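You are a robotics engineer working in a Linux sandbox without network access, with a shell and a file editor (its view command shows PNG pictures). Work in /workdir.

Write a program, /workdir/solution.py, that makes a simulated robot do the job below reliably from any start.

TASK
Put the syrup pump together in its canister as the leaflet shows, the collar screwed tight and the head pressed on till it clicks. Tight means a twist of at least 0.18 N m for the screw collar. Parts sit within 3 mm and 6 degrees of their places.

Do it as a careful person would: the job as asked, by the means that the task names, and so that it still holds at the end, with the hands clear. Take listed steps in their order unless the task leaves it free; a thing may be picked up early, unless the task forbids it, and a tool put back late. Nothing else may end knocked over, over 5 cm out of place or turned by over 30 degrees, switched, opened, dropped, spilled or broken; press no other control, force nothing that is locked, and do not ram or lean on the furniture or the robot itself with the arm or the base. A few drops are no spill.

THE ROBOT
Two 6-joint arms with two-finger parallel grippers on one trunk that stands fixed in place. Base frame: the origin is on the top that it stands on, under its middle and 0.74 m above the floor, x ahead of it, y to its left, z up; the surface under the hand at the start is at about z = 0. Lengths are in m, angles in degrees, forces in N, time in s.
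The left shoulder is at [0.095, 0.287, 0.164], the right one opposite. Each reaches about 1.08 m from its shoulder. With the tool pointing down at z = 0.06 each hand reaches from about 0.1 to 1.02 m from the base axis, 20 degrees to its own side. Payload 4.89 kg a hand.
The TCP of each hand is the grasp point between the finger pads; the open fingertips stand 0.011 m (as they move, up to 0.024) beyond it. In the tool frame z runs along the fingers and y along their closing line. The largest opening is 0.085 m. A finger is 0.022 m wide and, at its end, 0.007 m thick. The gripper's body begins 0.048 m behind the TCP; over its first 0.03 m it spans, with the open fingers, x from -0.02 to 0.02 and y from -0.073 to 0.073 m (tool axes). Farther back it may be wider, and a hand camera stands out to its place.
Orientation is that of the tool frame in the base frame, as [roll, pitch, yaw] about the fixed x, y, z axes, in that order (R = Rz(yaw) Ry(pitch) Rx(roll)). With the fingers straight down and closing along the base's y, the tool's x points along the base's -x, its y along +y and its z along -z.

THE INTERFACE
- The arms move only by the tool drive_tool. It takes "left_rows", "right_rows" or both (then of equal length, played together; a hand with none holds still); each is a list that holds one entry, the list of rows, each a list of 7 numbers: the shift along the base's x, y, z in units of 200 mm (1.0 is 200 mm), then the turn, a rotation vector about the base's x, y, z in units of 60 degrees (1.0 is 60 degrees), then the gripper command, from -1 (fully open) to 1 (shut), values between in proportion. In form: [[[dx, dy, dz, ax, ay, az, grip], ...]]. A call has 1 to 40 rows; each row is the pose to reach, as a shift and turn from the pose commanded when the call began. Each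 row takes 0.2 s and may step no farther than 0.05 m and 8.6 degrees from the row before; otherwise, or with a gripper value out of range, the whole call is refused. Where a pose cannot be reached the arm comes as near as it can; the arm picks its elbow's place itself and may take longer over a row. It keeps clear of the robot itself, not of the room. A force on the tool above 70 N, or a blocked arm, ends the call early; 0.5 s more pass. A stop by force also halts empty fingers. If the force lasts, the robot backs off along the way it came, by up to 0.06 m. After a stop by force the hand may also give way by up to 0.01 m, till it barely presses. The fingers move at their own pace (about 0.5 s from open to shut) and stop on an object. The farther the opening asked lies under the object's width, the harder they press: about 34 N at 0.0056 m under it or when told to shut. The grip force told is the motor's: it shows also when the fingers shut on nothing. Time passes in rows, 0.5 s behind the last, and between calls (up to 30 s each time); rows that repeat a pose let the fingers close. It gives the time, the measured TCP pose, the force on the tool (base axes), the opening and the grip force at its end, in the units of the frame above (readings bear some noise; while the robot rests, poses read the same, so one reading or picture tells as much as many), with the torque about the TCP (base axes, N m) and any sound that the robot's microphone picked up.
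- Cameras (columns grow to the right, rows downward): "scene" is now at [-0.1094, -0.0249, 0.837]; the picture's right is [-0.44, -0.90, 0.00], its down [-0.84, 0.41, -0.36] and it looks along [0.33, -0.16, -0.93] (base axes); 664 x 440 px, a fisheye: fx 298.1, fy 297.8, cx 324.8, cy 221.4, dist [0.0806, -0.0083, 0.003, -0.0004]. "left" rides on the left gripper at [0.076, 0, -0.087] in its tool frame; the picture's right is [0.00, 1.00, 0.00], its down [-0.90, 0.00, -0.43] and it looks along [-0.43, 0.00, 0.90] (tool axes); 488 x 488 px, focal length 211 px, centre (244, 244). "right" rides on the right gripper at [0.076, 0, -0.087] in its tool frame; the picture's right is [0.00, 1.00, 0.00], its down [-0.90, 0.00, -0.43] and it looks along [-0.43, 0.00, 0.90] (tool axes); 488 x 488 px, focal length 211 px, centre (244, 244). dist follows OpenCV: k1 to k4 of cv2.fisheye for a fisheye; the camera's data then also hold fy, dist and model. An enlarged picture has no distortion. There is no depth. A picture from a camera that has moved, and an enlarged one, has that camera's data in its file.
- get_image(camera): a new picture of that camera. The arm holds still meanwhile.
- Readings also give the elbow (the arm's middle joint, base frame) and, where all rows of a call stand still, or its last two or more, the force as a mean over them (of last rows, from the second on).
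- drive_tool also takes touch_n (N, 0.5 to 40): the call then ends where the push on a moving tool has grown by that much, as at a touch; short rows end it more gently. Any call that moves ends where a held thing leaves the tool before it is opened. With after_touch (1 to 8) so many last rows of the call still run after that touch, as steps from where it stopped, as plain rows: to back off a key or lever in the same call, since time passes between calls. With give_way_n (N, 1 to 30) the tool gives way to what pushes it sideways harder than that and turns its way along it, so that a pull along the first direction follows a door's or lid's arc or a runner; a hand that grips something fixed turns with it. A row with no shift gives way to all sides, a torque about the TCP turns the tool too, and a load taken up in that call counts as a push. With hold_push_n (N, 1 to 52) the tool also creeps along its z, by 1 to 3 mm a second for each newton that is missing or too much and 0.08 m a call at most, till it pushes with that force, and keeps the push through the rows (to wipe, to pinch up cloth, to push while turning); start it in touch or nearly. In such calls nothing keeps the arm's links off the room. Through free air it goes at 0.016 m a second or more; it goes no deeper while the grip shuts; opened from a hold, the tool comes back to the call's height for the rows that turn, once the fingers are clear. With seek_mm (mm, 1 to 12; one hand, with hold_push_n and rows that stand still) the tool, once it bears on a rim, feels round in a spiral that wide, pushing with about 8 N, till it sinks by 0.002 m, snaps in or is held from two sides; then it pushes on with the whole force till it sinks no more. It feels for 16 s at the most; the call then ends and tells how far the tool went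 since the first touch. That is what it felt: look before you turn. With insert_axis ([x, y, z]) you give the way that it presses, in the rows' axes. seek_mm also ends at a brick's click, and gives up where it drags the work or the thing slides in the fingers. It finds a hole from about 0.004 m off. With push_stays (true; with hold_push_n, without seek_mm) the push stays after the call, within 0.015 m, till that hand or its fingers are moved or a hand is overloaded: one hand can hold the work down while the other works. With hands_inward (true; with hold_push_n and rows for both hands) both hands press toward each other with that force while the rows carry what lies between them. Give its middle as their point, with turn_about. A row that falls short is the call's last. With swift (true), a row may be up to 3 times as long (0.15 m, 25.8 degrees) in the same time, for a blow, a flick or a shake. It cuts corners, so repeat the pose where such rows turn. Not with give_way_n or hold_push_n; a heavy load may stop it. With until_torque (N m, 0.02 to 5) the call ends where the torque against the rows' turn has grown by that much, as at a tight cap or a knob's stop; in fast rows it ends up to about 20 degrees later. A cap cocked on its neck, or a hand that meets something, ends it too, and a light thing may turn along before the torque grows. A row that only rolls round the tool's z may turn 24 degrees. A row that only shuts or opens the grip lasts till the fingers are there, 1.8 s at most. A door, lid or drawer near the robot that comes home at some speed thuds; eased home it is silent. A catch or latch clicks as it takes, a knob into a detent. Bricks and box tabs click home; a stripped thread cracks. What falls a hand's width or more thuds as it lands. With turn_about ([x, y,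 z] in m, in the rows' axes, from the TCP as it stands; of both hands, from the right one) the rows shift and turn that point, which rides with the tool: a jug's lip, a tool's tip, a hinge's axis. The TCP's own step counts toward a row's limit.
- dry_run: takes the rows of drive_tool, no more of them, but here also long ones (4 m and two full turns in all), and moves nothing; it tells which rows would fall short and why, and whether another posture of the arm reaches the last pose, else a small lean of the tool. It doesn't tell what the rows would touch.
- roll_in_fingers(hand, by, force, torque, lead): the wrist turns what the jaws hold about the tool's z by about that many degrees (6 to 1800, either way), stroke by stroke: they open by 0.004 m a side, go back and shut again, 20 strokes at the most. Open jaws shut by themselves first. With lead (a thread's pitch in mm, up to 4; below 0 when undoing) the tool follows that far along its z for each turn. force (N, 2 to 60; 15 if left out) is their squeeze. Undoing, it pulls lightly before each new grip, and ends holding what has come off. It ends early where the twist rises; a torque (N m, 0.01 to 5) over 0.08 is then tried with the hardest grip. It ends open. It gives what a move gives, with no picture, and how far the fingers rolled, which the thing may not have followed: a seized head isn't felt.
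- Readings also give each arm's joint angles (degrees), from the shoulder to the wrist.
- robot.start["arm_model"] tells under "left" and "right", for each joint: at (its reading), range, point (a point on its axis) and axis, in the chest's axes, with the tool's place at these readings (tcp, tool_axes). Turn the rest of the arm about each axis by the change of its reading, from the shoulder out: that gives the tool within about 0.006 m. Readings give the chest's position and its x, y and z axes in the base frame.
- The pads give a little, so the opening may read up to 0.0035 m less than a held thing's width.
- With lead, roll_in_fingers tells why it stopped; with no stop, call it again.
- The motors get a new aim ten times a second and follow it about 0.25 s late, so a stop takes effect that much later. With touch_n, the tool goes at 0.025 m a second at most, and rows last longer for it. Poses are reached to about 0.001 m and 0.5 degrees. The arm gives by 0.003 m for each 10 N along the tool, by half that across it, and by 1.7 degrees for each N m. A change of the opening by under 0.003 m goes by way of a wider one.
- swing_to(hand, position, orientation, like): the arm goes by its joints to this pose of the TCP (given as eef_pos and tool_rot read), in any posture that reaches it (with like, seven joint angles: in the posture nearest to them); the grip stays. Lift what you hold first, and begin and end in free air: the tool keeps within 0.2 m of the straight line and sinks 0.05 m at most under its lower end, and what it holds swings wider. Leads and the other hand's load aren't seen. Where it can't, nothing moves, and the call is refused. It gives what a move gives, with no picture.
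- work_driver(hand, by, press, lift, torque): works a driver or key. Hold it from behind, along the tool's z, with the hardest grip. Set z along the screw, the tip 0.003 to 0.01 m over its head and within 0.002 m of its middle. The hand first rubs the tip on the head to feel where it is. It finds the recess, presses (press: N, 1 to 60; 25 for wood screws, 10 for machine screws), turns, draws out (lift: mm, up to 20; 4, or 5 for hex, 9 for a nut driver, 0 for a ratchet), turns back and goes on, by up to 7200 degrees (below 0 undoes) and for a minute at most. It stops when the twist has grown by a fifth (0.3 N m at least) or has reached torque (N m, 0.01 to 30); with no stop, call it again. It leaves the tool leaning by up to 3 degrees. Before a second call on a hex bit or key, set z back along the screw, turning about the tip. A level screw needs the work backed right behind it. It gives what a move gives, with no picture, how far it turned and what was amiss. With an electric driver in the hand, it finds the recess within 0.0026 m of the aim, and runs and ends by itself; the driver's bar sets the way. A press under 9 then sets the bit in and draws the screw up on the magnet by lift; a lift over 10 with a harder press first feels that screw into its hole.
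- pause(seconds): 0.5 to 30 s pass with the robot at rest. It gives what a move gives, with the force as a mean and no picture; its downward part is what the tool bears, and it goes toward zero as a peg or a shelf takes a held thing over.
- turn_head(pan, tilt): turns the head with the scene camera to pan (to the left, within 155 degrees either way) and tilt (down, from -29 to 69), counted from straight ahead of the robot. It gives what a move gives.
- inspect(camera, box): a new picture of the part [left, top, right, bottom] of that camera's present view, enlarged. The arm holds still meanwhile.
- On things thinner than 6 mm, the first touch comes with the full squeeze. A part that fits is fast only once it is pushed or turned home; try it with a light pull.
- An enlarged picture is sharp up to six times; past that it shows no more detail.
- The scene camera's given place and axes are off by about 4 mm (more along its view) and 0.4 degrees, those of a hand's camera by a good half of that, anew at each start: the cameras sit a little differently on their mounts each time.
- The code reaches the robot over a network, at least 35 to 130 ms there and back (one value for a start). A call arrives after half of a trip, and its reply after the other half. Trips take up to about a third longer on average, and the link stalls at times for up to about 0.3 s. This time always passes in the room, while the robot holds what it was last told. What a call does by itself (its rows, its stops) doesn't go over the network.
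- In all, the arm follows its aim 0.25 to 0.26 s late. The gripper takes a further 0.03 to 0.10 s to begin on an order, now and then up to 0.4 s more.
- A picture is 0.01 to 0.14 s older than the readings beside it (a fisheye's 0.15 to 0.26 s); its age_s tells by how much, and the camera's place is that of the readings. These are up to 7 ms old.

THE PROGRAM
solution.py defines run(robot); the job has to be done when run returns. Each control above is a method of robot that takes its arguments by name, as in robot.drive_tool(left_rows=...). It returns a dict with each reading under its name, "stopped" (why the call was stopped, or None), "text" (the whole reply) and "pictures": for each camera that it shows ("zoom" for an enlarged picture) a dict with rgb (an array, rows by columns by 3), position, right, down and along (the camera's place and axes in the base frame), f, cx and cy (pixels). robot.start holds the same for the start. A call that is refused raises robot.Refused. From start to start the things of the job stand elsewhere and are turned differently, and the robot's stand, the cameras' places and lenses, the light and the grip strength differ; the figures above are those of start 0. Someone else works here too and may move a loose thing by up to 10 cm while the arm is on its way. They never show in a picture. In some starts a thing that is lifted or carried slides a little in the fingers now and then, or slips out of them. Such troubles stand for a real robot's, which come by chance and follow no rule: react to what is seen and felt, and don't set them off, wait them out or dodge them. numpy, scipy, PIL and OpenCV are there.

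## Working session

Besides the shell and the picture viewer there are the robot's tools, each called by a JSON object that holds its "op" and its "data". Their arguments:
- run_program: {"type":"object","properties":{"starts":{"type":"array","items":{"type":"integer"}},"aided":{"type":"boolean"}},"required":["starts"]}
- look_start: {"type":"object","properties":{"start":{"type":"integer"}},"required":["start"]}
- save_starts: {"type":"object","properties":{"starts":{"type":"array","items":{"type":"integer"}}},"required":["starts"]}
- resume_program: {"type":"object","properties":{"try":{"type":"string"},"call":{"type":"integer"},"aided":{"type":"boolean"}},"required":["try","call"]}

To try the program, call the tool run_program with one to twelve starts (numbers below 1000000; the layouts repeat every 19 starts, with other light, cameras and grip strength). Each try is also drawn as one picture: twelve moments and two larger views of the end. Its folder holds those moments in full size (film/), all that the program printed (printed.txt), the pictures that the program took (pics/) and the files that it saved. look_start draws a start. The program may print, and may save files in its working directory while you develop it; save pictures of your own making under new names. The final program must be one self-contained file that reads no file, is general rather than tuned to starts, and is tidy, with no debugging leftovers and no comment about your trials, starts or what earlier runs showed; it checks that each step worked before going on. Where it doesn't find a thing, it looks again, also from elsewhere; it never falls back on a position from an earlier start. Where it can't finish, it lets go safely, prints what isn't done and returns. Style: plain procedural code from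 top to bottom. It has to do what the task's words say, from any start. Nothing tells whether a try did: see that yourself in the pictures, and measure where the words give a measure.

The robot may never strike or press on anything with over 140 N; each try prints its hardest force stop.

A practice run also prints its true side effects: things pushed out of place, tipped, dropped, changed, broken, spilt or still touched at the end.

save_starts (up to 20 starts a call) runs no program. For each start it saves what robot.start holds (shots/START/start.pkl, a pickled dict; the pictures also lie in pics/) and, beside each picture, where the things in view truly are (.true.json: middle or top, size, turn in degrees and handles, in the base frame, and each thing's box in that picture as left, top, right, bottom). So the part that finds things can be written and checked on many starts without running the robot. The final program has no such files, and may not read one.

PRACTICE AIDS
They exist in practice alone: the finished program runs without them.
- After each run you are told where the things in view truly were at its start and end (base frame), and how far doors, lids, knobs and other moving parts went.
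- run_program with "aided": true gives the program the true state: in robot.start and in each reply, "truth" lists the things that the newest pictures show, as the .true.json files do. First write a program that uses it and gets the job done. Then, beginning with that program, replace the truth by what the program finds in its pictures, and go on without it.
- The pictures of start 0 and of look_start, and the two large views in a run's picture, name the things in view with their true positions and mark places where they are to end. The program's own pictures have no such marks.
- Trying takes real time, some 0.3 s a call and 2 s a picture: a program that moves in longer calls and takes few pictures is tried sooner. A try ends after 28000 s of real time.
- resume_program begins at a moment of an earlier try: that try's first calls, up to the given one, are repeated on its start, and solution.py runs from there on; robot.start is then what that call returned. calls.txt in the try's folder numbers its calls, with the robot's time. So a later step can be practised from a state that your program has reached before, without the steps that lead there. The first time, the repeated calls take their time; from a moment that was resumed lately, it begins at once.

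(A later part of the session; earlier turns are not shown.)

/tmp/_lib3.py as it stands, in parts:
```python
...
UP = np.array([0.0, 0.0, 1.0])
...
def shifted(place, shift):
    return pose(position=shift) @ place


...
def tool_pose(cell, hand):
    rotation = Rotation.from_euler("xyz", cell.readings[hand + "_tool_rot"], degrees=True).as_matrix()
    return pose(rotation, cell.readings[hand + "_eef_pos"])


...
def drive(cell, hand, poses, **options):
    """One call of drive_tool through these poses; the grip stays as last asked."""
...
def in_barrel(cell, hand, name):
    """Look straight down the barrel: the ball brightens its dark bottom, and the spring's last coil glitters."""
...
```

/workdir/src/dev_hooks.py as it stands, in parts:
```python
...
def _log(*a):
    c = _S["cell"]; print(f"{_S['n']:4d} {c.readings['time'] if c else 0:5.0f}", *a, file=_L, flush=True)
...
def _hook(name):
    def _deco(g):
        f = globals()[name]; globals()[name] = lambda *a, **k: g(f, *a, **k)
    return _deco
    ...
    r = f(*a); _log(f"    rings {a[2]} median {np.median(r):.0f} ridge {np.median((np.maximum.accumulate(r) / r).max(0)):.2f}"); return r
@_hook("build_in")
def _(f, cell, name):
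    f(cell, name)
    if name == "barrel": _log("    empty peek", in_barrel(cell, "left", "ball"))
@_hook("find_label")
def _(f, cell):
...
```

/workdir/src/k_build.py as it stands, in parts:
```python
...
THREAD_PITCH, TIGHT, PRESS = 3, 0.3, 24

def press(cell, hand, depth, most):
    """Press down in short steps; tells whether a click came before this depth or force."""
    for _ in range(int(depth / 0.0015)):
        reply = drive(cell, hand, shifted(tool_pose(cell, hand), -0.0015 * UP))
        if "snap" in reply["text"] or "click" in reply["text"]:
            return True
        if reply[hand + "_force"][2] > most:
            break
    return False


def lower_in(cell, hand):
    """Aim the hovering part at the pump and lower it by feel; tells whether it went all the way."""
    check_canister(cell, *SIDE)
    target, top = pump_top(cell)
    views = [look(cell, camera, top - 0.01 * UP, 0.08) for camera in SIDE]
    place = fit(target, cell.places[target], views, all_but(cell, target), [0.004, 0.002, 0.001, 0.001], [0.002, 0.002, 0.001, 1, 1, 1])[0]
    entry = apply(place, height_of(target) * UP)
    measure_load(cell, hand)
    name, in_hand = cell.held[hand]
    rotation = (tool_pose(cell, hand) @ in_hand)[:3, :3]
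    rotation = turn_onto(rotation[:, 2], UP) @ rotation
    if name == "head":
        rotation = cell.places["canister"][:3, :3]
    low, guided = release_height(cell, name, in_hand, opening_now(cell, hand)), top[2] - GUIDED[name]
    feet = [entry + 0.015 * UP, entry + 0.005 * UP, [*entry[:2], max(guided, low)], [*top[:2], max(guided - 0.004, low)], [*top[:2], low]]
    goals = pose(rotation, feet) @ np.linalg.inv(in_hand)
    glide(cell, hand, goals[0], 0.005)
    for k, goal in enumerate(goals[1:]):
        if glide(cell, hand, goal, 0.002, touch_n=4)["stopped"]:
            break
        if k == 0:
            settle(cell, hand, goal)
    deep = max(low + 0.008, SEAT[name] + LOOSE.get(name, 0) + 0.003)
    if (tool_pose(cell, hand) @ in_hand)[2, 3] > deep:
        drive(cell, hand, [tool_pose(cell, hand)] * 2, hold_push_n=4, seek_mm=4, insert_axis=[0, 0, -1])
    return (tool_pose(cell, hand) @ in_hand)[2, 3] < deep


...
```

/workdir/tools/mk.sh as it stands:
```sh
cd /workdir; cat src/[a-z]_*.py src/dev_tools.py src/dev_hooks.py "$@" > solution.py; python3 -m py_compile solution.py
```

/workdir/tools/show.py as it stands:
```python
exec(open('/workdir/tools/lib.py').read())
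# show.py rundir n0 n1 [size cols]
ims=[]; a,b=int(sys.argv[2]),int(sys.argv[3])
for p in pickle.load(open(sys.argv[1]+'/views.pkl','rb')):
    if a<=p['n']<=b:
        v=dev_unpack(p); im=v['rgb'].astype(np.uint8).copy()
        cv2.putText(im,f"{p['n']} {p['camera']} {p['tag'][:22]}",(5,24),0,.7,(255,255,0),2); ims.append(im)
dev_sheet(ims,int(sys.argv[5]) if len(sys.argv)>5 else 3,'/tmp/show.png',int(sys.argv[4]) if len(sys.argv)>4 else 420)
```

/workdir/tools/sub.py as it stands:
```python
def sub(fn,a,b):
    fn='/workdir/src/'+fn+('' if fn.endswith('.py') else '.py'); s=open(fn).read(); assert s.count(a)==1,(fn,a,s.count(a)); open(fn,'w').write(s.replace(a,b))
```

{"op": "resume_program", "data": {"try": "021_start5", "call": 385, "aided": true}}

```text
start 5: the program ran to its end; ended at 887 s after 117 calls; force stops 0; side effects: none; picture: runs/023_start5/film.png
truly, at the start (base frame, m): syrup canister middle [0.394, 0.07, 0.072], turned -7.0 degrees; pump barrel middle [0.192, 0.233, 0.017], turned 136.0 degrees; steel spring middle [0.366, 0.244, 0.029], turned 82.0 degrees; pump plunger middle [0.287, 0.271, 0.046], turned 172.0 degrees; portion ring middle [0.406, -0.127, 0.015], turned 127.0 degrees; screw collar middle [0.444, -0.278, 0.025], turned 87.0 degrees; pump head middle [0.284, -0.201, 0.023], turned 120.0 degrees; leaflet middle [0.601, 0.112, 0.133], turned -94.0 degrees; parts board middle [0.338, -0.193, 0.017], turned -87.0 degrees; parts board middle [0.31, 0.343, 0.042], turned -106.0 degrees
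truly, at the end (base frame, m): syrup canister middle [0.394, 0.07, 0.072], turned -7.0 degrees; pump plunger middle [0.393, 0.07, 0.172], turned -133.0 degrees; portion ring middle [0.393, 0.069, 0.169], turned 140.0 degrees; screw collar middle [0.394, 0.07, 0.146], turned -171.0 degrees; pump head middle [0.39, 0.041, 0.214], turned -7.0 degrees
```

```bash
cd /workdir; sed -n '/pick_up/,$p' runs/023_start5/log.txt | grep -v " press \[" | cut -c1-170; python3 tools/show.py runs/023_start5 436 490 330 4
```

```text
 426   766 pick_up head
 426   766     plan right 90 7.0
 430   774     find_at ['locate'] head 0.76 at [384.  -45.8  11.7] tilt 81.2 err [-1.   0.2 -0.3] ttilt 82 dyaw 44.3
 430   774     find_between ['locate'] head 0.76 at [384.  -45.8  11.8] tilt 81.2 err [-1.   0.2 -0.2] ttilt 82 dyaw 44.3
 431   774     plan right 90 7.0
 434   782     find_at ['take_hold'] head 0.66 at [384.4 -45.4  10.6] tilt 82.2 err [-0.6  0.6 -1.4] ttilt 82 dyaw 44.1
 446   795     shut 0.009 37.1 [0.9, 0.1, 0.1]
 448   800 put_in
 448   800 hand_over right
 453   811     fit ['measure_load', 'hand_over'] head 0.58 at [389.8 -26.4 361.6] tilt 50.4 err [-0.2 -0.4 -0.4] ttilt 51 dyaw -2.0 moved [-0.7  0.7 -0.3]
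 453   811     fit ['measure_load', 'hand_over'] head 0.66 at [390.2 -25.9 361.4] tilt 52.3 err [ 0.2  0.1 -0.6] ttilt 51 dyaw -2.7 moved [-0. -0.  0.]
 453   811     fit ['measure_load', 'hand_over'] head 0.65 at [390.3 -25.9 361.4] tilt 53.1 err [ 0.3  0.1 -0.6] ttilt 51 dyaw -2.9 moved [-0.1 -0.   0.1]
 456   818     find_at ['take_hold'] head 0.72 at [390.9 -26.  362. ] tilt 51.6 err [0.9 0.  0. ] ttilt 51 dyaw -2.6
 466   830     shut 0.0353 37.4 [0.6, 1.3, 3.1]
 474   847     fit ['check_canister', 'lower_in'] canister 0.73 at [393.2  69.9  70.7] tilt 0.0 err [-0.8 -0.1 -1.3] ttilt 0 dyaw -0.0 moved [ 0.3 -0.2  0.2]
 476   847     fit ['lower_in', 'put_in'] plunger 0.56 at [393.3  69.9 171. ] tilt 0.1 err [-0.7 -0.1 -1. ] ttilt 0 moved [0.1 0.  0. ]
 478   847     fit ['measure_load', 'lower_in'] head 0.55 at [389.7  41.  253.2] tilt 0.3 err [ 0.7 -0.  -0.8] ttilt 1 dyaw -0.2 moved [ 0.5 -0.5 -1.1]
 478   847     fit ['measure_load', 'lower_in'] head 0.58 at [389.6  40.9 253.1] tilt 1.3 err [ 0.6 -0.1 -0.9] ttilt 1 dyaw -0.1 moved [ 0.2  0.  -0.1]
 478   847     fit ['measure_load', 'lower_in'] head 0.49 at [388.1  41.1 253.5] tilt 0.7 err [-0.9  0.1 -0.5] ttilt 1 dyaw -3.4 moved [-0.2 -0.   0. ]
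 481   854   ! ['lower_in'] ["stopped in row 8 (left hand): the force on the tool changed by as much as was asked; the commanded pose now lies on the row's line, as far a
 481   854     lowered True [393.9  68.8 204.8] [0.2, 0.6, 0.6]
 483   854     fit ['measure_load', 'press_on'] head 0.53 at [390.4  40.2 219.3] tilt 0.2 err [ 0.4  0.2 -0.7] ttilt 1 dyaw -0.9 moved [-0.1  0.2 -0.1]
 483   854     fit ['measure_load', 'press_on'] head 0.56 at [390.5  40.4 219.3] tilt 0.8 err [ 0.5  0.4 -0.7] ttilt 1 dyaw -0.4 moved [-0. -0.  0.]
 483   854     fit ['measure_load', 'press_on'] head 0.55 at [390.5  40.4 219.4] tilt 1.1 err [ 0.5  0.4 -0.6] ttilt 1 dyaw -0.3 moved [-0.  0.  0.]
 491   862   ! ['press'] ['heard: snap']
 494   867 look_at_pump left head
 501   882     fit ['check_canister', 'look_at_pump'] canister 0.81 at [393.   69.7  70.6] tilt 0.0 err [-1.  -0.3 -1.4] ttilt 0 dyaw -0.0 moved [-0.2 -0.2  0.1]
 501   882     home_in head 0.48 at [390.4  40.9 212.6] tilt 2.2 err [ 0.4 -0.1 -1.4] ttilt 1 dyaw 1.1
 501   882     home_in head 0.47 at [390.3  40.9 212.8] tilt 1.5 err [ 0.3 -0.1 -1.2] ttilt 1 dyaw 0.8
 501   882 clear_hands
 502   887 END
```

View /tmp/show.png

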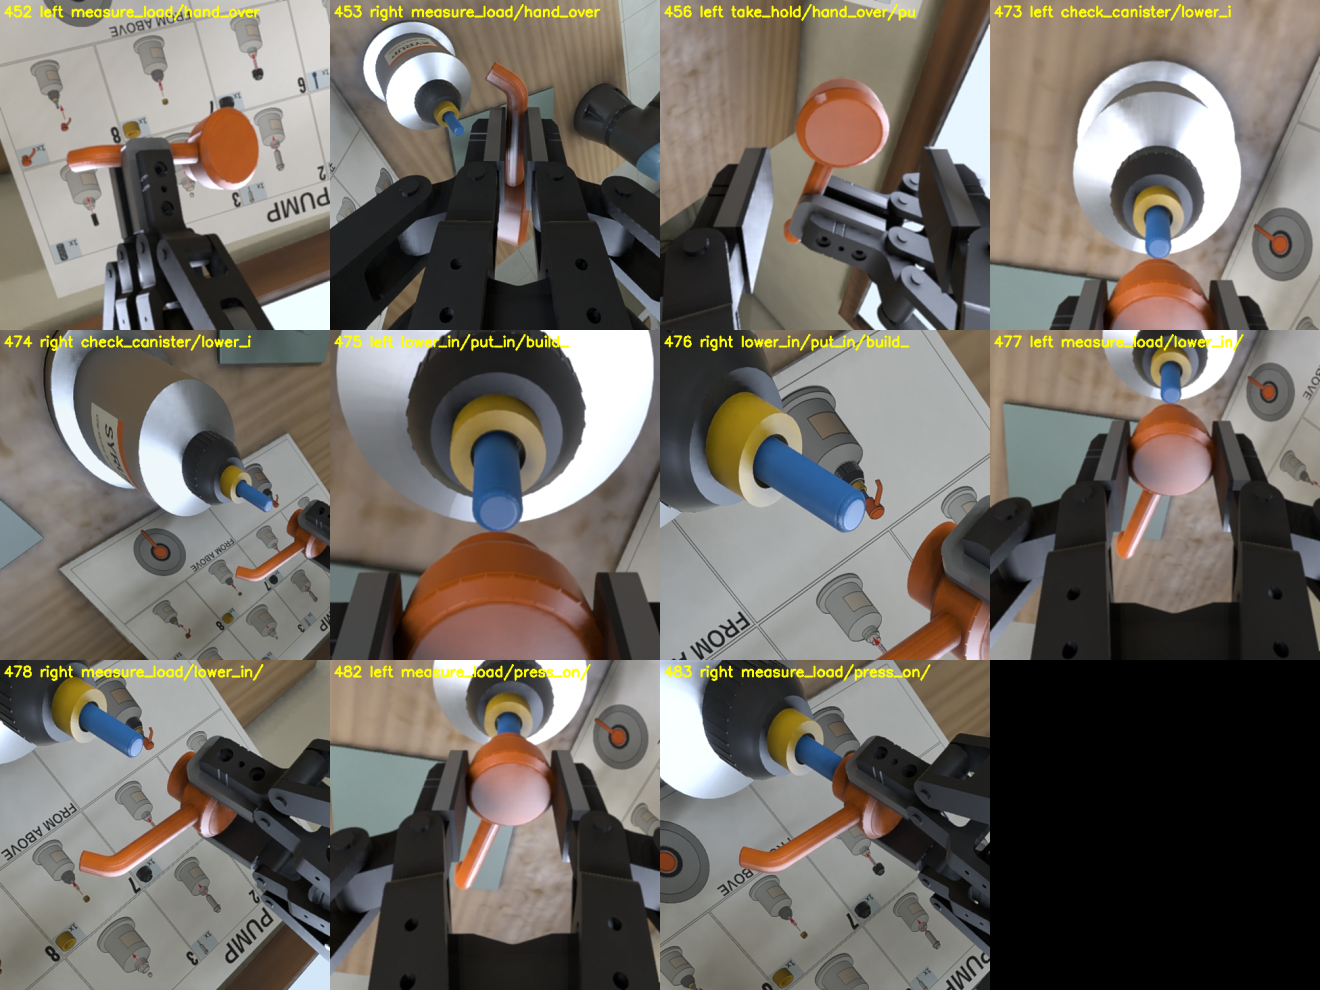

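```bash
cd /workdir && cat > /tmp/e6.py <<'EOF'
exec(open('/workdir/tools/sub.py').read())
s=open('/workdir/src/k_build.py').read()
a=s[s.index('def press(cell'):s.index("def lower_in")]
sub('k_build',a,'''def press(cell, hand, depth, most):
    """Press down in short steps, to this depth or force at the most; tells whether a click came."""
    clicked = False
    for _ in range(int(depth / 0.0015)):
        reply = drive(cell, hand, shifted(tool_pose(cell, hand), -0.0015 * UP))
        clicked = clicked or "snap" in reply["text"] or "click" in reply["text"]
        if reply[hand + "_force"][2] > (PRESS / 2 if clicked else most):
            break
    return clicked


''')
sub('dev_hooks','''@_hook("build_in")
def _(f, cell, name):
    f(cell, name)
    if name == "barrel": _log("    empty peek", in_barrel(cell, "left", "ball"))
''','')
EOF
python3 /tmp/e6.py; bash tools/mk.sh
cat > tools/rep.sh <<'EOF'
# rep.sh NNN : short report of a batch
for d in /workdir/runs/$1_*; do echo "== $d $(grep END $d/log.txt)"; grep -E "ome_in head" $d/log.txt | tail -1 | cut -c1-140; grep -E "leant|thud|False|crack" $d/log.txt | cut -c1-170 | head -4; grep -B${2:-1} "TROUBLE" $d/log.txt | cut -c1-170 | head -9; done
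EOF
```

```text
(no output)
```

{"op": "run_program", "data": {"starts": [9,10,13,14,16,17,18], "aided": true}}

```text
start 9: the program ran to its end; ended at 863 s after 488 calls; force stops 0; side effects: none; picture: runs/024_start9/film.png
truly, at the start (base frame, m): syrup canister middle [0.378, -0.051, 0.072], turned 135.0 degrees; pump barrel middle [0.249, 0.262, 0.023], turned 5.0 degrees; valve ball middle [0.318, 0.147, 0.027], turned -88.0 degrees; steel spring middle [0.237, 0.032, 0.021], turned -63.0 degrees; pump plunger middle [0.333, 0.188, 0.046], turned -164.0 degrees; portion ring middle [0.432, -0.414, 0.015], turned -126.0 degrees; screw collar middle [0.339, -0.219, 0.017], turned 124.0 degrees; pump head middle [0.388, -0.534, 0.018], turned -6.0 degrees; leaflet middle [0.631, -0.131, 0.133], turned -89.0 degrees; parts board middle [0.341, -0.411, 0.017], turned -75.0 degrees; parts board middle [0.356, 0.208, 0.042], turned -88.0 degrees
truly, at the end (base frame, m): syrup canister middle [0.378, -0.051, 0.072], turned 135.0 degrees; pump barrel middle [0.378, -0.052, 0.093], turned -65.0 degrees; valve ball middle [0.378, -0.052, 0.085], turned -75.0 degrees; pump plunger middle [0.378, -0.051, 0.172], turned 139.0 degrees; portion ring middle [0.378, -0.051, 0.169], turned 173.0 degrees; screw collar middle [0.378, -0.051, 0.146], turned 146.0 degrees; pump head middle [0.399, -0.031, 0.212], turned 135.0 degrees; parts board middle [0.341, -0.411, 0.017], turned -75.0 degrees
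Trouble: the collar slipped out of the fingers.
The pump is put together.

start 10: the program ran to its end; ended at 915 s after 487 calls; force stops 1, the hardest at 70 N; side effects: none; picture: runs/024_start10/film.png
truly, at the start (base frame, m): syrup canister middle [0.279, -0.047, 0.072], turned 102.0 degrees; pump barrel middle [0.358, -0.179, 0.015], turned 31.0 degrees; steel spring middle [0.147, 0.128, 0.029], turned 136.0 degrees; pump plunger middle [0.345, 0.334, 0.046], turned 85.0 degrees; portion ring middle [0.394, -0.041, 0.007], turned 89.0 degrees; pump head middle [0.202, -0.188, 0.015], turned 88.0 degrees; leaflet middle [0.556, -0.15, 0.133], turned -93.0 degrees; parts board middle [0.305, -0.378, 0.017], turned -91.0 degrees
truly, at the end (base frame, m): syrup canister middle [0.278, -0.048, 0.072], turned 96.0 degrees; pump barrel middle [0.278, -0.048, 0.093], turned 142.0 degrees; pump plunger middle [0.278, -0.048, 0.172], turned 117.0 degrees; portion ring middle [0.278, -0.048, 0.169], turned 167.0 degrees; screw collar middle [0.278, -0.048, 0.146], turned -97.0 degrees; pump head middle [0.307, -0.044, 0.212], turned 97.0 degrees
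Trouble: the ring is not where it was.
The pump is put together.

start 13: the program ran to its end; ended at 743 s after 410 calls; force stops 0; side effects: none; picture: runs/024_start13/film.png
truly, at the start (base frame, m): syrup canister middle [0.347, -0.041, 0.072], turned 15.0 degrees; pump barrel middle [0.452, 0.269, 0.022], turned 178.0 degrees; steel spring middle [0.41, 0.372, 0.029], turned -155.0 degrees; pump plunger middle [0.279, 0.125, 0.038], turned -166.0 degrees; portion ring middle [0.379, -0.367, 0.015], turned -117.0 degrees; screw collar middle [0.297, -0.196, 0.025], turned 104.0 degrees; pump head middle [0.231, -0.341, 0.023], turned -64.0 degrees; leaflet middle [0.607, -0.018, 0.133], turned -92.0 degrees; parts board middle [0.366, 0.285, 0.042], turned -90.0 degrees; parts board middle [0.338, -0.278, 0.017], turned -87.0 degrees
truly, at the end (base frame, m): syrup canister middle [0.347, -0.041, 0.072], turned 14.0 degrees; pump barrel middle [0.347, -0.041, 0.093], turned -34.0 degrees; steel spring middle [0.346, -0.041, 0.113], turned -65.0 degrees; pump plunger middle [0.347, -0.041, 0.172], turned 175.0 degrees; portion ring middle [0.348, -0.042, 0.169], turned -134.0 degrees; screw collar middle [0.347, -0.041, 0.146], turned -101.0 degrees; pump head middle [0.355, -0.07, 0.212], turned 15.0 degrees
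The pump is put together.

start 14: the program ran to its end; ended at 730 s after 388 calls; force stops 0; side effects: none; picture: runs/024_start14/film.png
truly, at the start (base frame, m): syrup canister middle [0.374, -0.066, 0.072], turned 128.0 degrees; pump barrel middle [0.318, 0.275, 0.023], turned -127.0 degrees; steel spring middle [0.208, 0.163, 0.029], turned -59.0 degrees; pump plunger middle [0.23, 0.091, 0.038], turned -82.0 degrees; portion ring middle [0.359, -0.194, 0.007], turned 22.0 degrees; screw collar middle [0.305, -0.29, 0.025], turned 44.0 degrees; pump head middle [0.216, -0.227, 0.015], turned 129.0 degrees; leaflet middle [0.625, -0.061, 0.133], turned -87.0 degrees; parts board middle [0.317, 0.265, 0.042], turned -86.0 degrees; parts board middle [0.303, -0.351, 0.017], turned -107.0 degrees
truly, at the end (base frame, m): syrup canister middle [0.373, -0.066, 0.072], turned 119.0 degrees; pump barrel middle [0.373, -0.066, 0.093], turned -75.0 degrees; pump plunger middle [0.374, -0.066, 0.172], turned 48.0 degrees; portion ring middle [0.374, -0.066, 0.169], turned -54.0 degrees; screw collar middle [0.373, -0.066, 0.146], turned -118.0 degrees; pump head middle [0.399, -0.051, 0.212], turned 120.0 degrees
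The pump is put together.

start 16: the program ran to its end; ended at 796 s after 396 calls; force stops 0; side effects: none; picture: runs/024_start16/film.png
truly, at the start (base frame, m): syrup canister middle [0.388, -0.126, 0.072], turned 42.0 degrees; pump barrel middle [0.397, 0.237, 0.022], turned -170.0 degrees; steel spring middle [0.261, -0.045, 0.021], turned 57.0 degrees; pump plunger middle [0.331, 0.101, 0.046], turned 25.0 degrees; portion ring middle [0.482, -0.311, 0.007], turned -4.0 degrees; screw collar middle [0.223, -0.289, 0.017], turned 168.0 degrees; leaflet middle [0.618, -0.16, 0.133], turned -92.0 degrees; parts board middle [0.322, 0.148, 0.042], turned -79.0 degrees; parts board middle [0.305, -0.469, 0.017], turned -102.0 degrees
truly, at the end (base frame, m): syrup canister middle [0.386, -0.127, 0.072], turned 36.0 degrees; pump barrel middle [0.387, -0.127, 0.093], turned -66.0 degrees; pump plunger middle [0.387, -0.127, 0.172], turned -31.0 degrees; portion ring middle [0.387, -0.127, 0.169], turned -61.0 degrees; screw collar middle [0.386, -0.127, 0.146], turned -30.0 degrees; pump head middle [0.404, -0.15, 0.213], turned 36.0 degrees; parts board middle [0.305, -0.469, 0.017], turned -102.0 degrees
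The pump is put together.

start 17: the program ran to its end; ended at 757 s after 420 calls; force stops 0; side effects: none; picture: runs/024_start17/film.png
truly, at the start (base frame, m): syrup canister middle [0.333, -0.05, 0.072], turned -90.0 degrees; pump barrel middle [0.348, 0.069, 0.015], turned 138.0 degrees; valve ball middle [0.312, 0.169, 0.027], turned -83.0 degrees; steel spring middle [0.444, 0.28, 0.029], turned -38.0 degrees; pump plunger middle [0.233, 0.032, 0.038], turned -130.0 degrees; portion ring middle [0.267, -0.198, 0.007], turned -48.0 degrees; screw collar middle [0.459, -0.141, 0.017], turned -169.0 degrees; pump head middle [0.365, -0.494, 0.023], turned -10.0 degrees; leaflet middle [0.614, -0.035, 0.133], turned -92.0 degrees; parts board middle [0.344, 0.233, 0.042], turned -83.0 degrees; parts board middle [0.296, -0.366, 0.017], turned -102.0 degrees
truly, at the end (base frame, m): syrup canister middle [0.333, -0.05, 0.072], turned -90.0 degrees; pump barrel middle [0.333, -0.05, 0.093], turned -70.0 degrees; valve ball middle [0.334, -0.05, 0.085], turned -120.0 degrees; steel spring middle [0.332, -0.051, 0.113], turned -134.0 degrees; pump plunger middle [0.333, -0.05, 0.172], turned -7.0 degrees; portion ring middle [0.333, -0.05, 0.169], turned -168.0 degrees; screw collar middle [0.333, -0.05, 0.146], turned -71.0 degrees; pump head middle [0.304, -0.051, 0.211], turned -88.0 degrees
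The pump is put together.

start 18: the program ran to its end; ended at 1231 s after 702 calls; force stops 0; side effects: none; picture: runs/024_start18/film.png
truly, at the start (base frame, m): syrup canister middle [0.246, -0.057, 0.072], turned 129.0 degrees; pump barrel middle [0.548, 0.341, 0.015], turned 33.0 degrees; steel spring middle [0.442, 0.027, 0.021], turned -47.0 degrees; pump plunger middle [0.458, 0.183, 0.046], turned -77.0 degrees; portion ring middle [0.207, -0.301, 0.015], turned 89.0 degrees; screw collar middle [0.397, -0.105, 0.017], turned 32.0 degrees; pump head middle [0.34, -0.274, 0.023], turned -164.0 degrees; leaflet middle [0.613, -0.018, 0.133], turned -86.0 degrees; parts board middle [0.322, -0.297, 0.017], turned -84.0 degrees; parts board middle [0.36, 0.238, 0.042], turned -91.0 degrees
truly, at the end (base frame, m): syrup canister middle [0.246, -0.057, 0.072], turned 129.0 degrees; pump barrel middle [0.247, -0.057, 0.093], turned -172.0 degrees; pump plunger middle [0.246, -0.057, 0.172], turned -11.0 degrees; portion ring middle [0.246, -0.056, 0.169], turned -133.0 degrees; screw collar middle [0.246, -0.057, 0.146], turned 176.0 degrees; pump head middle [0.27, -0.04, 0.212], turned 126.0 degrees
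Trouble: the collar is not where it was.
Trouble: the head does not sit in its place.
Trouble: the head does not sit in its place.
Trouble: the head does not sit in its place.
Trouble: the head does not sit in its place.
Trouble: the head does not sit in its place.
Trouble: the head does not sit in its place.
Giving up, as the step failed again and again. Not done: head.
```

```bash
cd /workdir; bash tools/rep.sh 024 | cut -c1-160; grep -n -m1 -B8 -A3 "its limit" runs/024_start10/log.txt | cut -c1-260; sed -n '/pick_up head/,/TROUBLE/p' runs/024_start18/log.txt | cut -c1-165 | head -40
```

```text
== /workdir/runs/024_start10  487   915 END real 1089 cpu 128 MB 366
 486   909     home_in head 0.62 at [306.6 -43.6 211.2] tilt 0.5 err [-0.4  0.4 -0.8] ttilt 0 dyaw 0.6
 325   650     find_at ['take_hold'] ring 0.01 at [410.  -40.4  14.2] tilt 12.8 err [ 25.  -64.4   7.2] ttilt 0
 325   650   TROUBLE the ring is not where it was ['pick_up', 'take_hold']
== /workdir/runs/024_start13  410   743 END real 856 cpu 90 MB 367
 408   737     home_in head 0.55 at [354.7 -69.8 210.8] tilt 2.3 err [-0.3  0.2 -1.2] ttilt 0 dyaw -0.4
== /workdir/runs/024_start14  388   730 END real 881 cpu 97 MB 364
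 386   721     home_in head 0.57 at [398.8 -50.3 211.8] tilt 2.2 err [-0.2  0.7 -0.2] ttilt 2 dyaw 2.3
== /workdir/runs/024_start16  396   796 END real 930 cpu 94 MB 361
 394   787     home_in head 0.70 at [ 404.  -150.   212.1] tilt 1.7 err [-0.  -0.  -0.9] ttilt 2 dyaw 0.1
== /workdir/runs/024_start17  420   757 END real 876 cpu 94 MB 366
 418   750     home_in head 0.77 at [304.3 -51.2 211. ] tilt 1.8 err [ 0.3 -0.2 -0. ] ttilt 1 dyaw -0.0
== /workdir/runs/024_start18  702  1231 END real 1371 cpu 148 MB 419
 701  1225     home_in head 0.67 at [269.4 -40.2 211.9] tilt 6.6 err [-0.6 -0.2 -0.1] ttilt 6 dyaw 0.4
 255   474     find_at ['take_hold'] collar 0.01 at [399.4 -97.6  18.3] tilt 6.9 err [-83.6  51.4   1.3] ttilt 0
 255   474   TROUBLE the collar is not where it was ['pick_up', 'take_hold']
--
 476   912     home_in head 0.60 at [268.9 -40.2 211.2] tilt 5.5 err [-1.1 -0.2 -0.8] ttilt 6 dyaw 0.5
 476   912   TROUBLE the head does not sit in its place ['build_in']
--
 521   974     home_in head 0.66 at [269.4 -40.3 211.6] tilt 6.0 err [-0.6 -0.3 -0.4] ttilt 6 dyaw 0.5
 521   974   TROUBLE the head does not sit in its place ['build_in']
--
== /workdir/runs/024_start9  488   863 END real 969 cpu 108 MB 366
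 487   857     home_in head 0.67 at [398.2 -30.9 211.6] tilt 0.8 err [-0.8  0.1 -0.4] ttilt 1 dyaw -0.2
 280   448   ! ['rise'] ['stopped in row 9 (right hand): the held thing left the tool; the commanded pose is now the measured one']
 280   448   TROUBLE the collar slipped out of the fingers ['pick_up', 'rise', 'glide', 'drive', 'call']
98- 254   426     home_in plunger 0.65 at [277.9 -45.  170.8] tilt 0.1 err [-0.1  1.  -1.2] ttilt 0
99- 254   426 build_in collar
100- 254   426 pick_up collar
101- 254   426     plan right -30 1.0
102- 260   443     find_at ['locate'] collar 0.53 at [ 212.2 -422.9   23.3] tilt 0.2 err [-0.8  0.1 -1.7] ttilt 0
103- 260   443     find_between ['locate'] collar 0.53 at [ 212.2 -422.9   23.3] tilt 0.1 err [-0.8  0.1 -1.7] ttilt 0
104- 261   443     plan right -30 1.0
105- 265   455     find_at ['take_hold'] collar 0.49 at [ 211.5 -422.3   22.4] tilt 0.3 err [-1.5  0.7 -2.6] ttilt 0
106: 275   466   ! ['set_opening'] ['stops so far: 1, the hardest at 70 N', 'stopped in row 1 (right hand): the force on the tool passed its limit at 70 N (the readings are from after the stop); the commanded pose is now the me']
107- 275   466     shut 0.0532 42.4 [0.6, 0.2, 1.1]
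108- 276   468   ! ['pick_up'] ['stops so far: 1, the hardest at 70 N']
109- 277   471   ! ['rise'] ['stops so far: 1, the hardest at 70 N']
 419   816 pick_up head
 419   816     plan right 0 0.0
 424   827     find_at ['locate'] head 0.71 at [ 338.9 -274.    22.4] tilt 1.0 err [-1.1  0.  -0.6] ttilt 0 dyaw 1.0
 424   827     find_between ['locate'] head 0.71 at [ 338.9 -274.    22.4] tilt 1.0 err [-1.1  0.  -0.6] ttilt 0 dyaw 1.0
 425   827     plan right 0 0.0
 428   836     find_at ['take_hold'] head 0.77 at [ 338.7 -274.2   22. ] tilt 1.1 err [-1.3 -0.2 -1. ] ttilt 0 dyaw 1.0
 439   849     shut 0.0355 34.5 [-1.1, 0.1, 3.1]
 441   854 put_in
 446   865     fit ['check_canister', 'lower_in'] canister 0.58 at [246.  -56.3  71.5] tilt 0.0 err [ 0.   0.7 -0.5] ttilt 0 dyaw 1.0 moved [-1.3  0.6  1. ]
 448   865     fit ['lower_in', 'put_in'] plunger 0.57 at [247.4 -56.3 171.3] tilt 0.2 err [ 0.4  0.7 -0.7] ttilt 0 moved [1.2 0.2 0.3]
 450   865     fit ['measure_load', 'lower_in'] head 0.34 at [270.3 -36.8 253.9] tilt 0.1 err [ 0.3 -0.8 -1.1] ttilt 8 dyaw 0.2 moved [0.2 0.8 0.2]
 450   865     fit ['measure_load', 'lower_in'] head 0.45 at [270.2 -36.1 254.2] tilt 1.0 err [ 0.2 -0.1 -0.8] ttilt 8 dyaw 3.9 moved [-0.1  0.1  0.1]
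 450   865     fit ['measure_load', 'lower_in'] head 0.34 at [269.9 -35.7 253.1] tilt 1.3 err [-0.1  0.3 -1.9] ttilt 8 dyaw 5.1 moved [-0.2  0.2  0.1]
 453   872   ! ['lower_in'] ["stopped in row 6 (right hand): the force on the tool changed by as much as was asked; the commanded pose now lies on the row's line, as
 454   880   ! ['lower_in'] ['the right tool went since the first touch: [0.0002, -0.0024, -0.0067]', 'stopped in row 2 (right hand): it sank and bears again, or is 
 454   880     lowered True [248.8 -58.4 202.4] [0.3, -0.5, 1.1]
 456   880     fit ['measure_load', 'press_on'] head 0.42 at [270.8 -39.8 217. ] tilt 0.2 err [ 0.8  0.2 -1. ] ttilt 8 dyaw 4.0 moved [-0.2  0.   0.1]
 456   880     fit ['measure_load', 'press_on'] head 0.45 at [269.7 -39.5 217.4] tilt 7.5 err [-0.3  0.5 -0.6] ttilt 8 dyaw 1.5 moved [-0.3  0.2  0.2]
 456   880     fit ['measure_load', 'press_on'] head 0.32 at [270.6 -39.4 215.7] tilt 1.8 err [ 0.6  0.6 -2.3] ttilt 8 dyaw 5.2 moved [-0.2  0.2  0.1]
 458   883     press [0.2478, -0.0582, 0.2386] [-0.1, -0.8, 2.1]
 459   884     press [0.2481, -0.0581, 0.2385] [0.3, -0.9, 5.4]
 460   885     press [0.2487, -0.0581, 0.2379] [-0.4, -1.1, 8.5]
 461   886     press [0.2482, -0.0581, 0.2371] [-0.1, -1.3, 10.8]
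 462   887     press [0.2482, -0.0581, 0.2366] [0.3, -0.9, 12.5]
 463   888     press [0.2482, -0.058, 0.2364] [-0.4, -1.5, 13.5]
 464   888     press [0.2487, -0.058, 0.235] [0.9, -1.5, 15.0]
 465   889   ! ['press'] ['heard: snap']
 465   889     press [0.2485, -0.0579, 0.2325] [0.7, -1.6, 13.5]
 468   894 look_at_pump right head
 476   912     fit ['check_canister', 'look_at_pump'] canister 0.68 at [246.3 -56.8  70.6] tilt 0.0 err [ 0.3  0.2 -1.4] ttilt 0 dyaw 1.0 moved [ 0.2 -0.4  0.1]
 476   912     home_in head 0.60 at [269.2 -39.9 211. ] tilt 5.8 err [-0.8  0.1 -1. ] ttilt 6 dyaw 0.5
 476   912     home_in head 0.60 at [268.9 -40.2 211.2] tilt 5.5 err [-1.1 -0.2 -0.8] ttilt 6 dyaw 0.5
 476   912   TROUBLE the head does not sit in its place ['build_in']
```

```bash
cd /workdir && python3 tools/show.py runs/024_start18 428 476 330 4; cp /tmp/show.png /tmp/show1.png; python3 tools/show.py runs/024_start10 256 266 330 4; python3 - <<'EOF'
import cv2,numpy as np
cv2.imwrite('/tmp/show.png',np.vstack([cv2.imread('/tmp/show1.png'),cv2.imread('/tmp/show.png')]))
EOF
```

```text
(no output)
```

View /tmp/show.png

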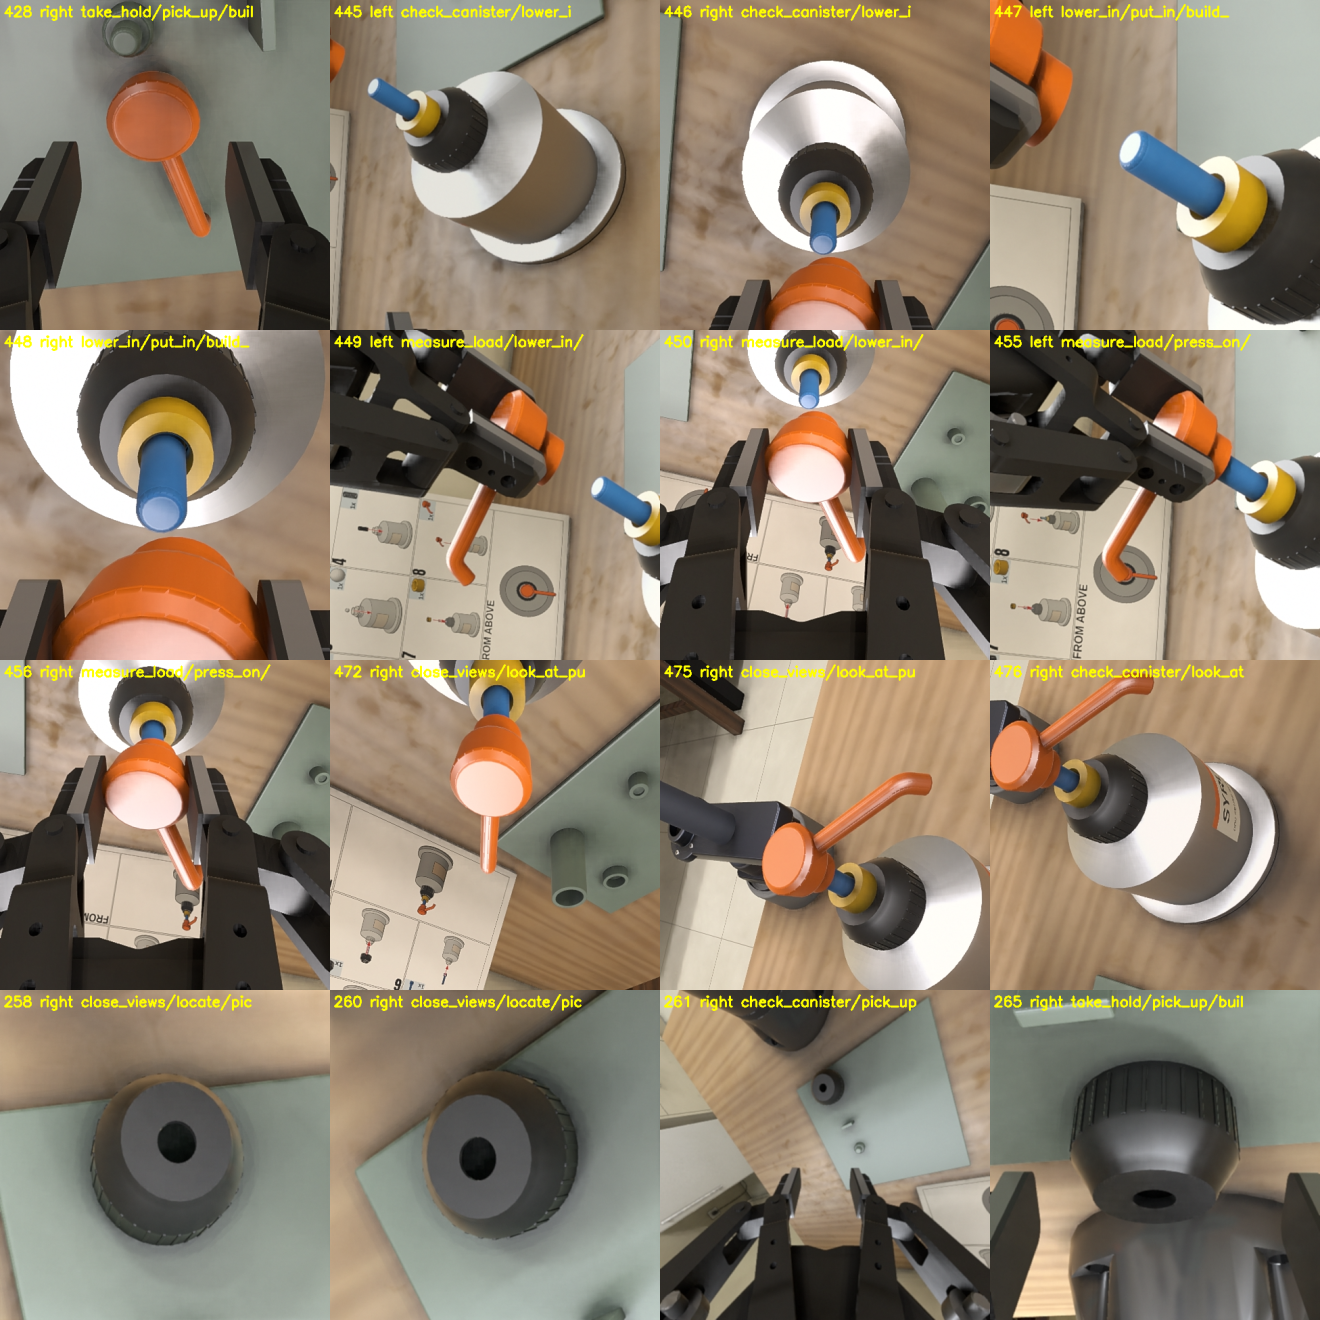

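```bash
cd /workdir; ls; ls src tools runs 2>/dev/null | head -150; wc -l src/*.py
```

```text
__pycache__
old
pics
runs
shots
solution.py
src
start0
tools
runs:
002_start0
003_start0
004_start0
005_start0
006_start0
007_start0
007_start11
007_start13
008_start0
009_start0
010_start0
011_start0
012_start0
013_start0
013_start1
013_start10
013_start11
013_start2
013_start3
013_start4
013_start5
013_start6
013_start7
013_start8
013_start9
014_start12
014_start13
014_start14
014_start15
014_start16
014_start17
014_start18
015_start0
015_start10
016_start0
017_start0
018_start0
019_start0
019_start1
019_start11
019_start15
020_start11
020_start12
020_start13
020_start14
020_start2
020_start3
020_start4
020_start5
020_start6
020_start7
020_start8
020_start9
021_start2
021_start4
021_start5
021_start6
021_start7
021_start8
022_start2
023_start5
024_start10
024_start13
024_start14
024_start16
024_start17
024_start18
024_start9

src:
a_base.py
b_solid.py
c_shapes.py
d_arm.py
dev_hooks.py
dev_phys.py
dev_resume.py
dev_tools.py
e_move.py
f_see.py
g_fit.py
h_find.py
i_survey.py
j_grip.py
k_build.py

tools:
P0.pkl
P1.pkl
P10.pkl
P11.pkl
P12.pkl
P13.pkl
P14.pkl
P15.pkl
P16.pkl
P17.pkl
P18.pkl
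P2.pkl
P3.pkl
P4.pkl
P5.pkl
P6.pkl
P7.pkl
P8.pkl
P9.pkl
all.sh
drops.py
fake.py
lib.py
mk.sh
mont.py
mounts.pkl
peek.py
peek2.py
plan.py
rep.sh
res.sh
shapefit.py
show.py
sub.py
surv.py
    65 src/a_base.py
    94 src/b_solid.py
    88 src/c_shapes.py
   109 src/d_arm.py
    91 src/dev_hooks.py
   109 src/dev_phys.py
    21 src/dev_resume.py
    30 src/dev_tools.py
   191 src/e_move.py
   124 src/f_see.py
   110 src/g_fit.py
   220 src/h_find.py
   211 src/i_survey.py
   253 src/j_grip.py
   220 src/k_build.py
  1936 total
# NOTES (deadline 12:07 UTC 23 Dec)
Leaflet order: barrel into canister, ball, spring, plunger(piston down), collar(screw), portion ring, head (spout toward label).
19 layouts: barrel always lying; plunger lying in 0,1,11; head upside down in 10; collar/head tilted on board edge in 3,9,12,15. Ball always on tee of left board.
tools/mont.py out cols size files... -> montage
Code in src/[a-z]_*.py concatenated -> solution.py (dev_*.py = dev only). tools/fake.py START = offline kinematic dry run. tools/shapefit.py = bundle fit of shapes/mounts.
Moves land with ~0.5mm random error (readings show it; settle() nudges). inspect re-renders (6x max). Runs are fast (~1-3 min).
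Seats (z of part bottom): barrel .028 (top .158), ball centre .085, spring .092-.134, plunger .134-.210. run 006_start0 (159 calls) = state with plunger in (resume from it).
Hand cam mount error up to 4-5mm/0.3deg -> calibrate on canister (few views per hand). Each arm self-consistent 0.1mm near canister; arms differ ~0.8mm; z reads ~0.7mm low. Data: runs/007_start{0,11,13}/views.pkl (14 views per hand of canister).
Head: 'heard: snap' at ~13-15N, head bottom z .198 (top .227); plunger doesn't compress; fingers slide on head at ~30N. Ring r12 seat .162-.176. Joint6 range +-175. 011_start0 call 310 = head hovering.
```

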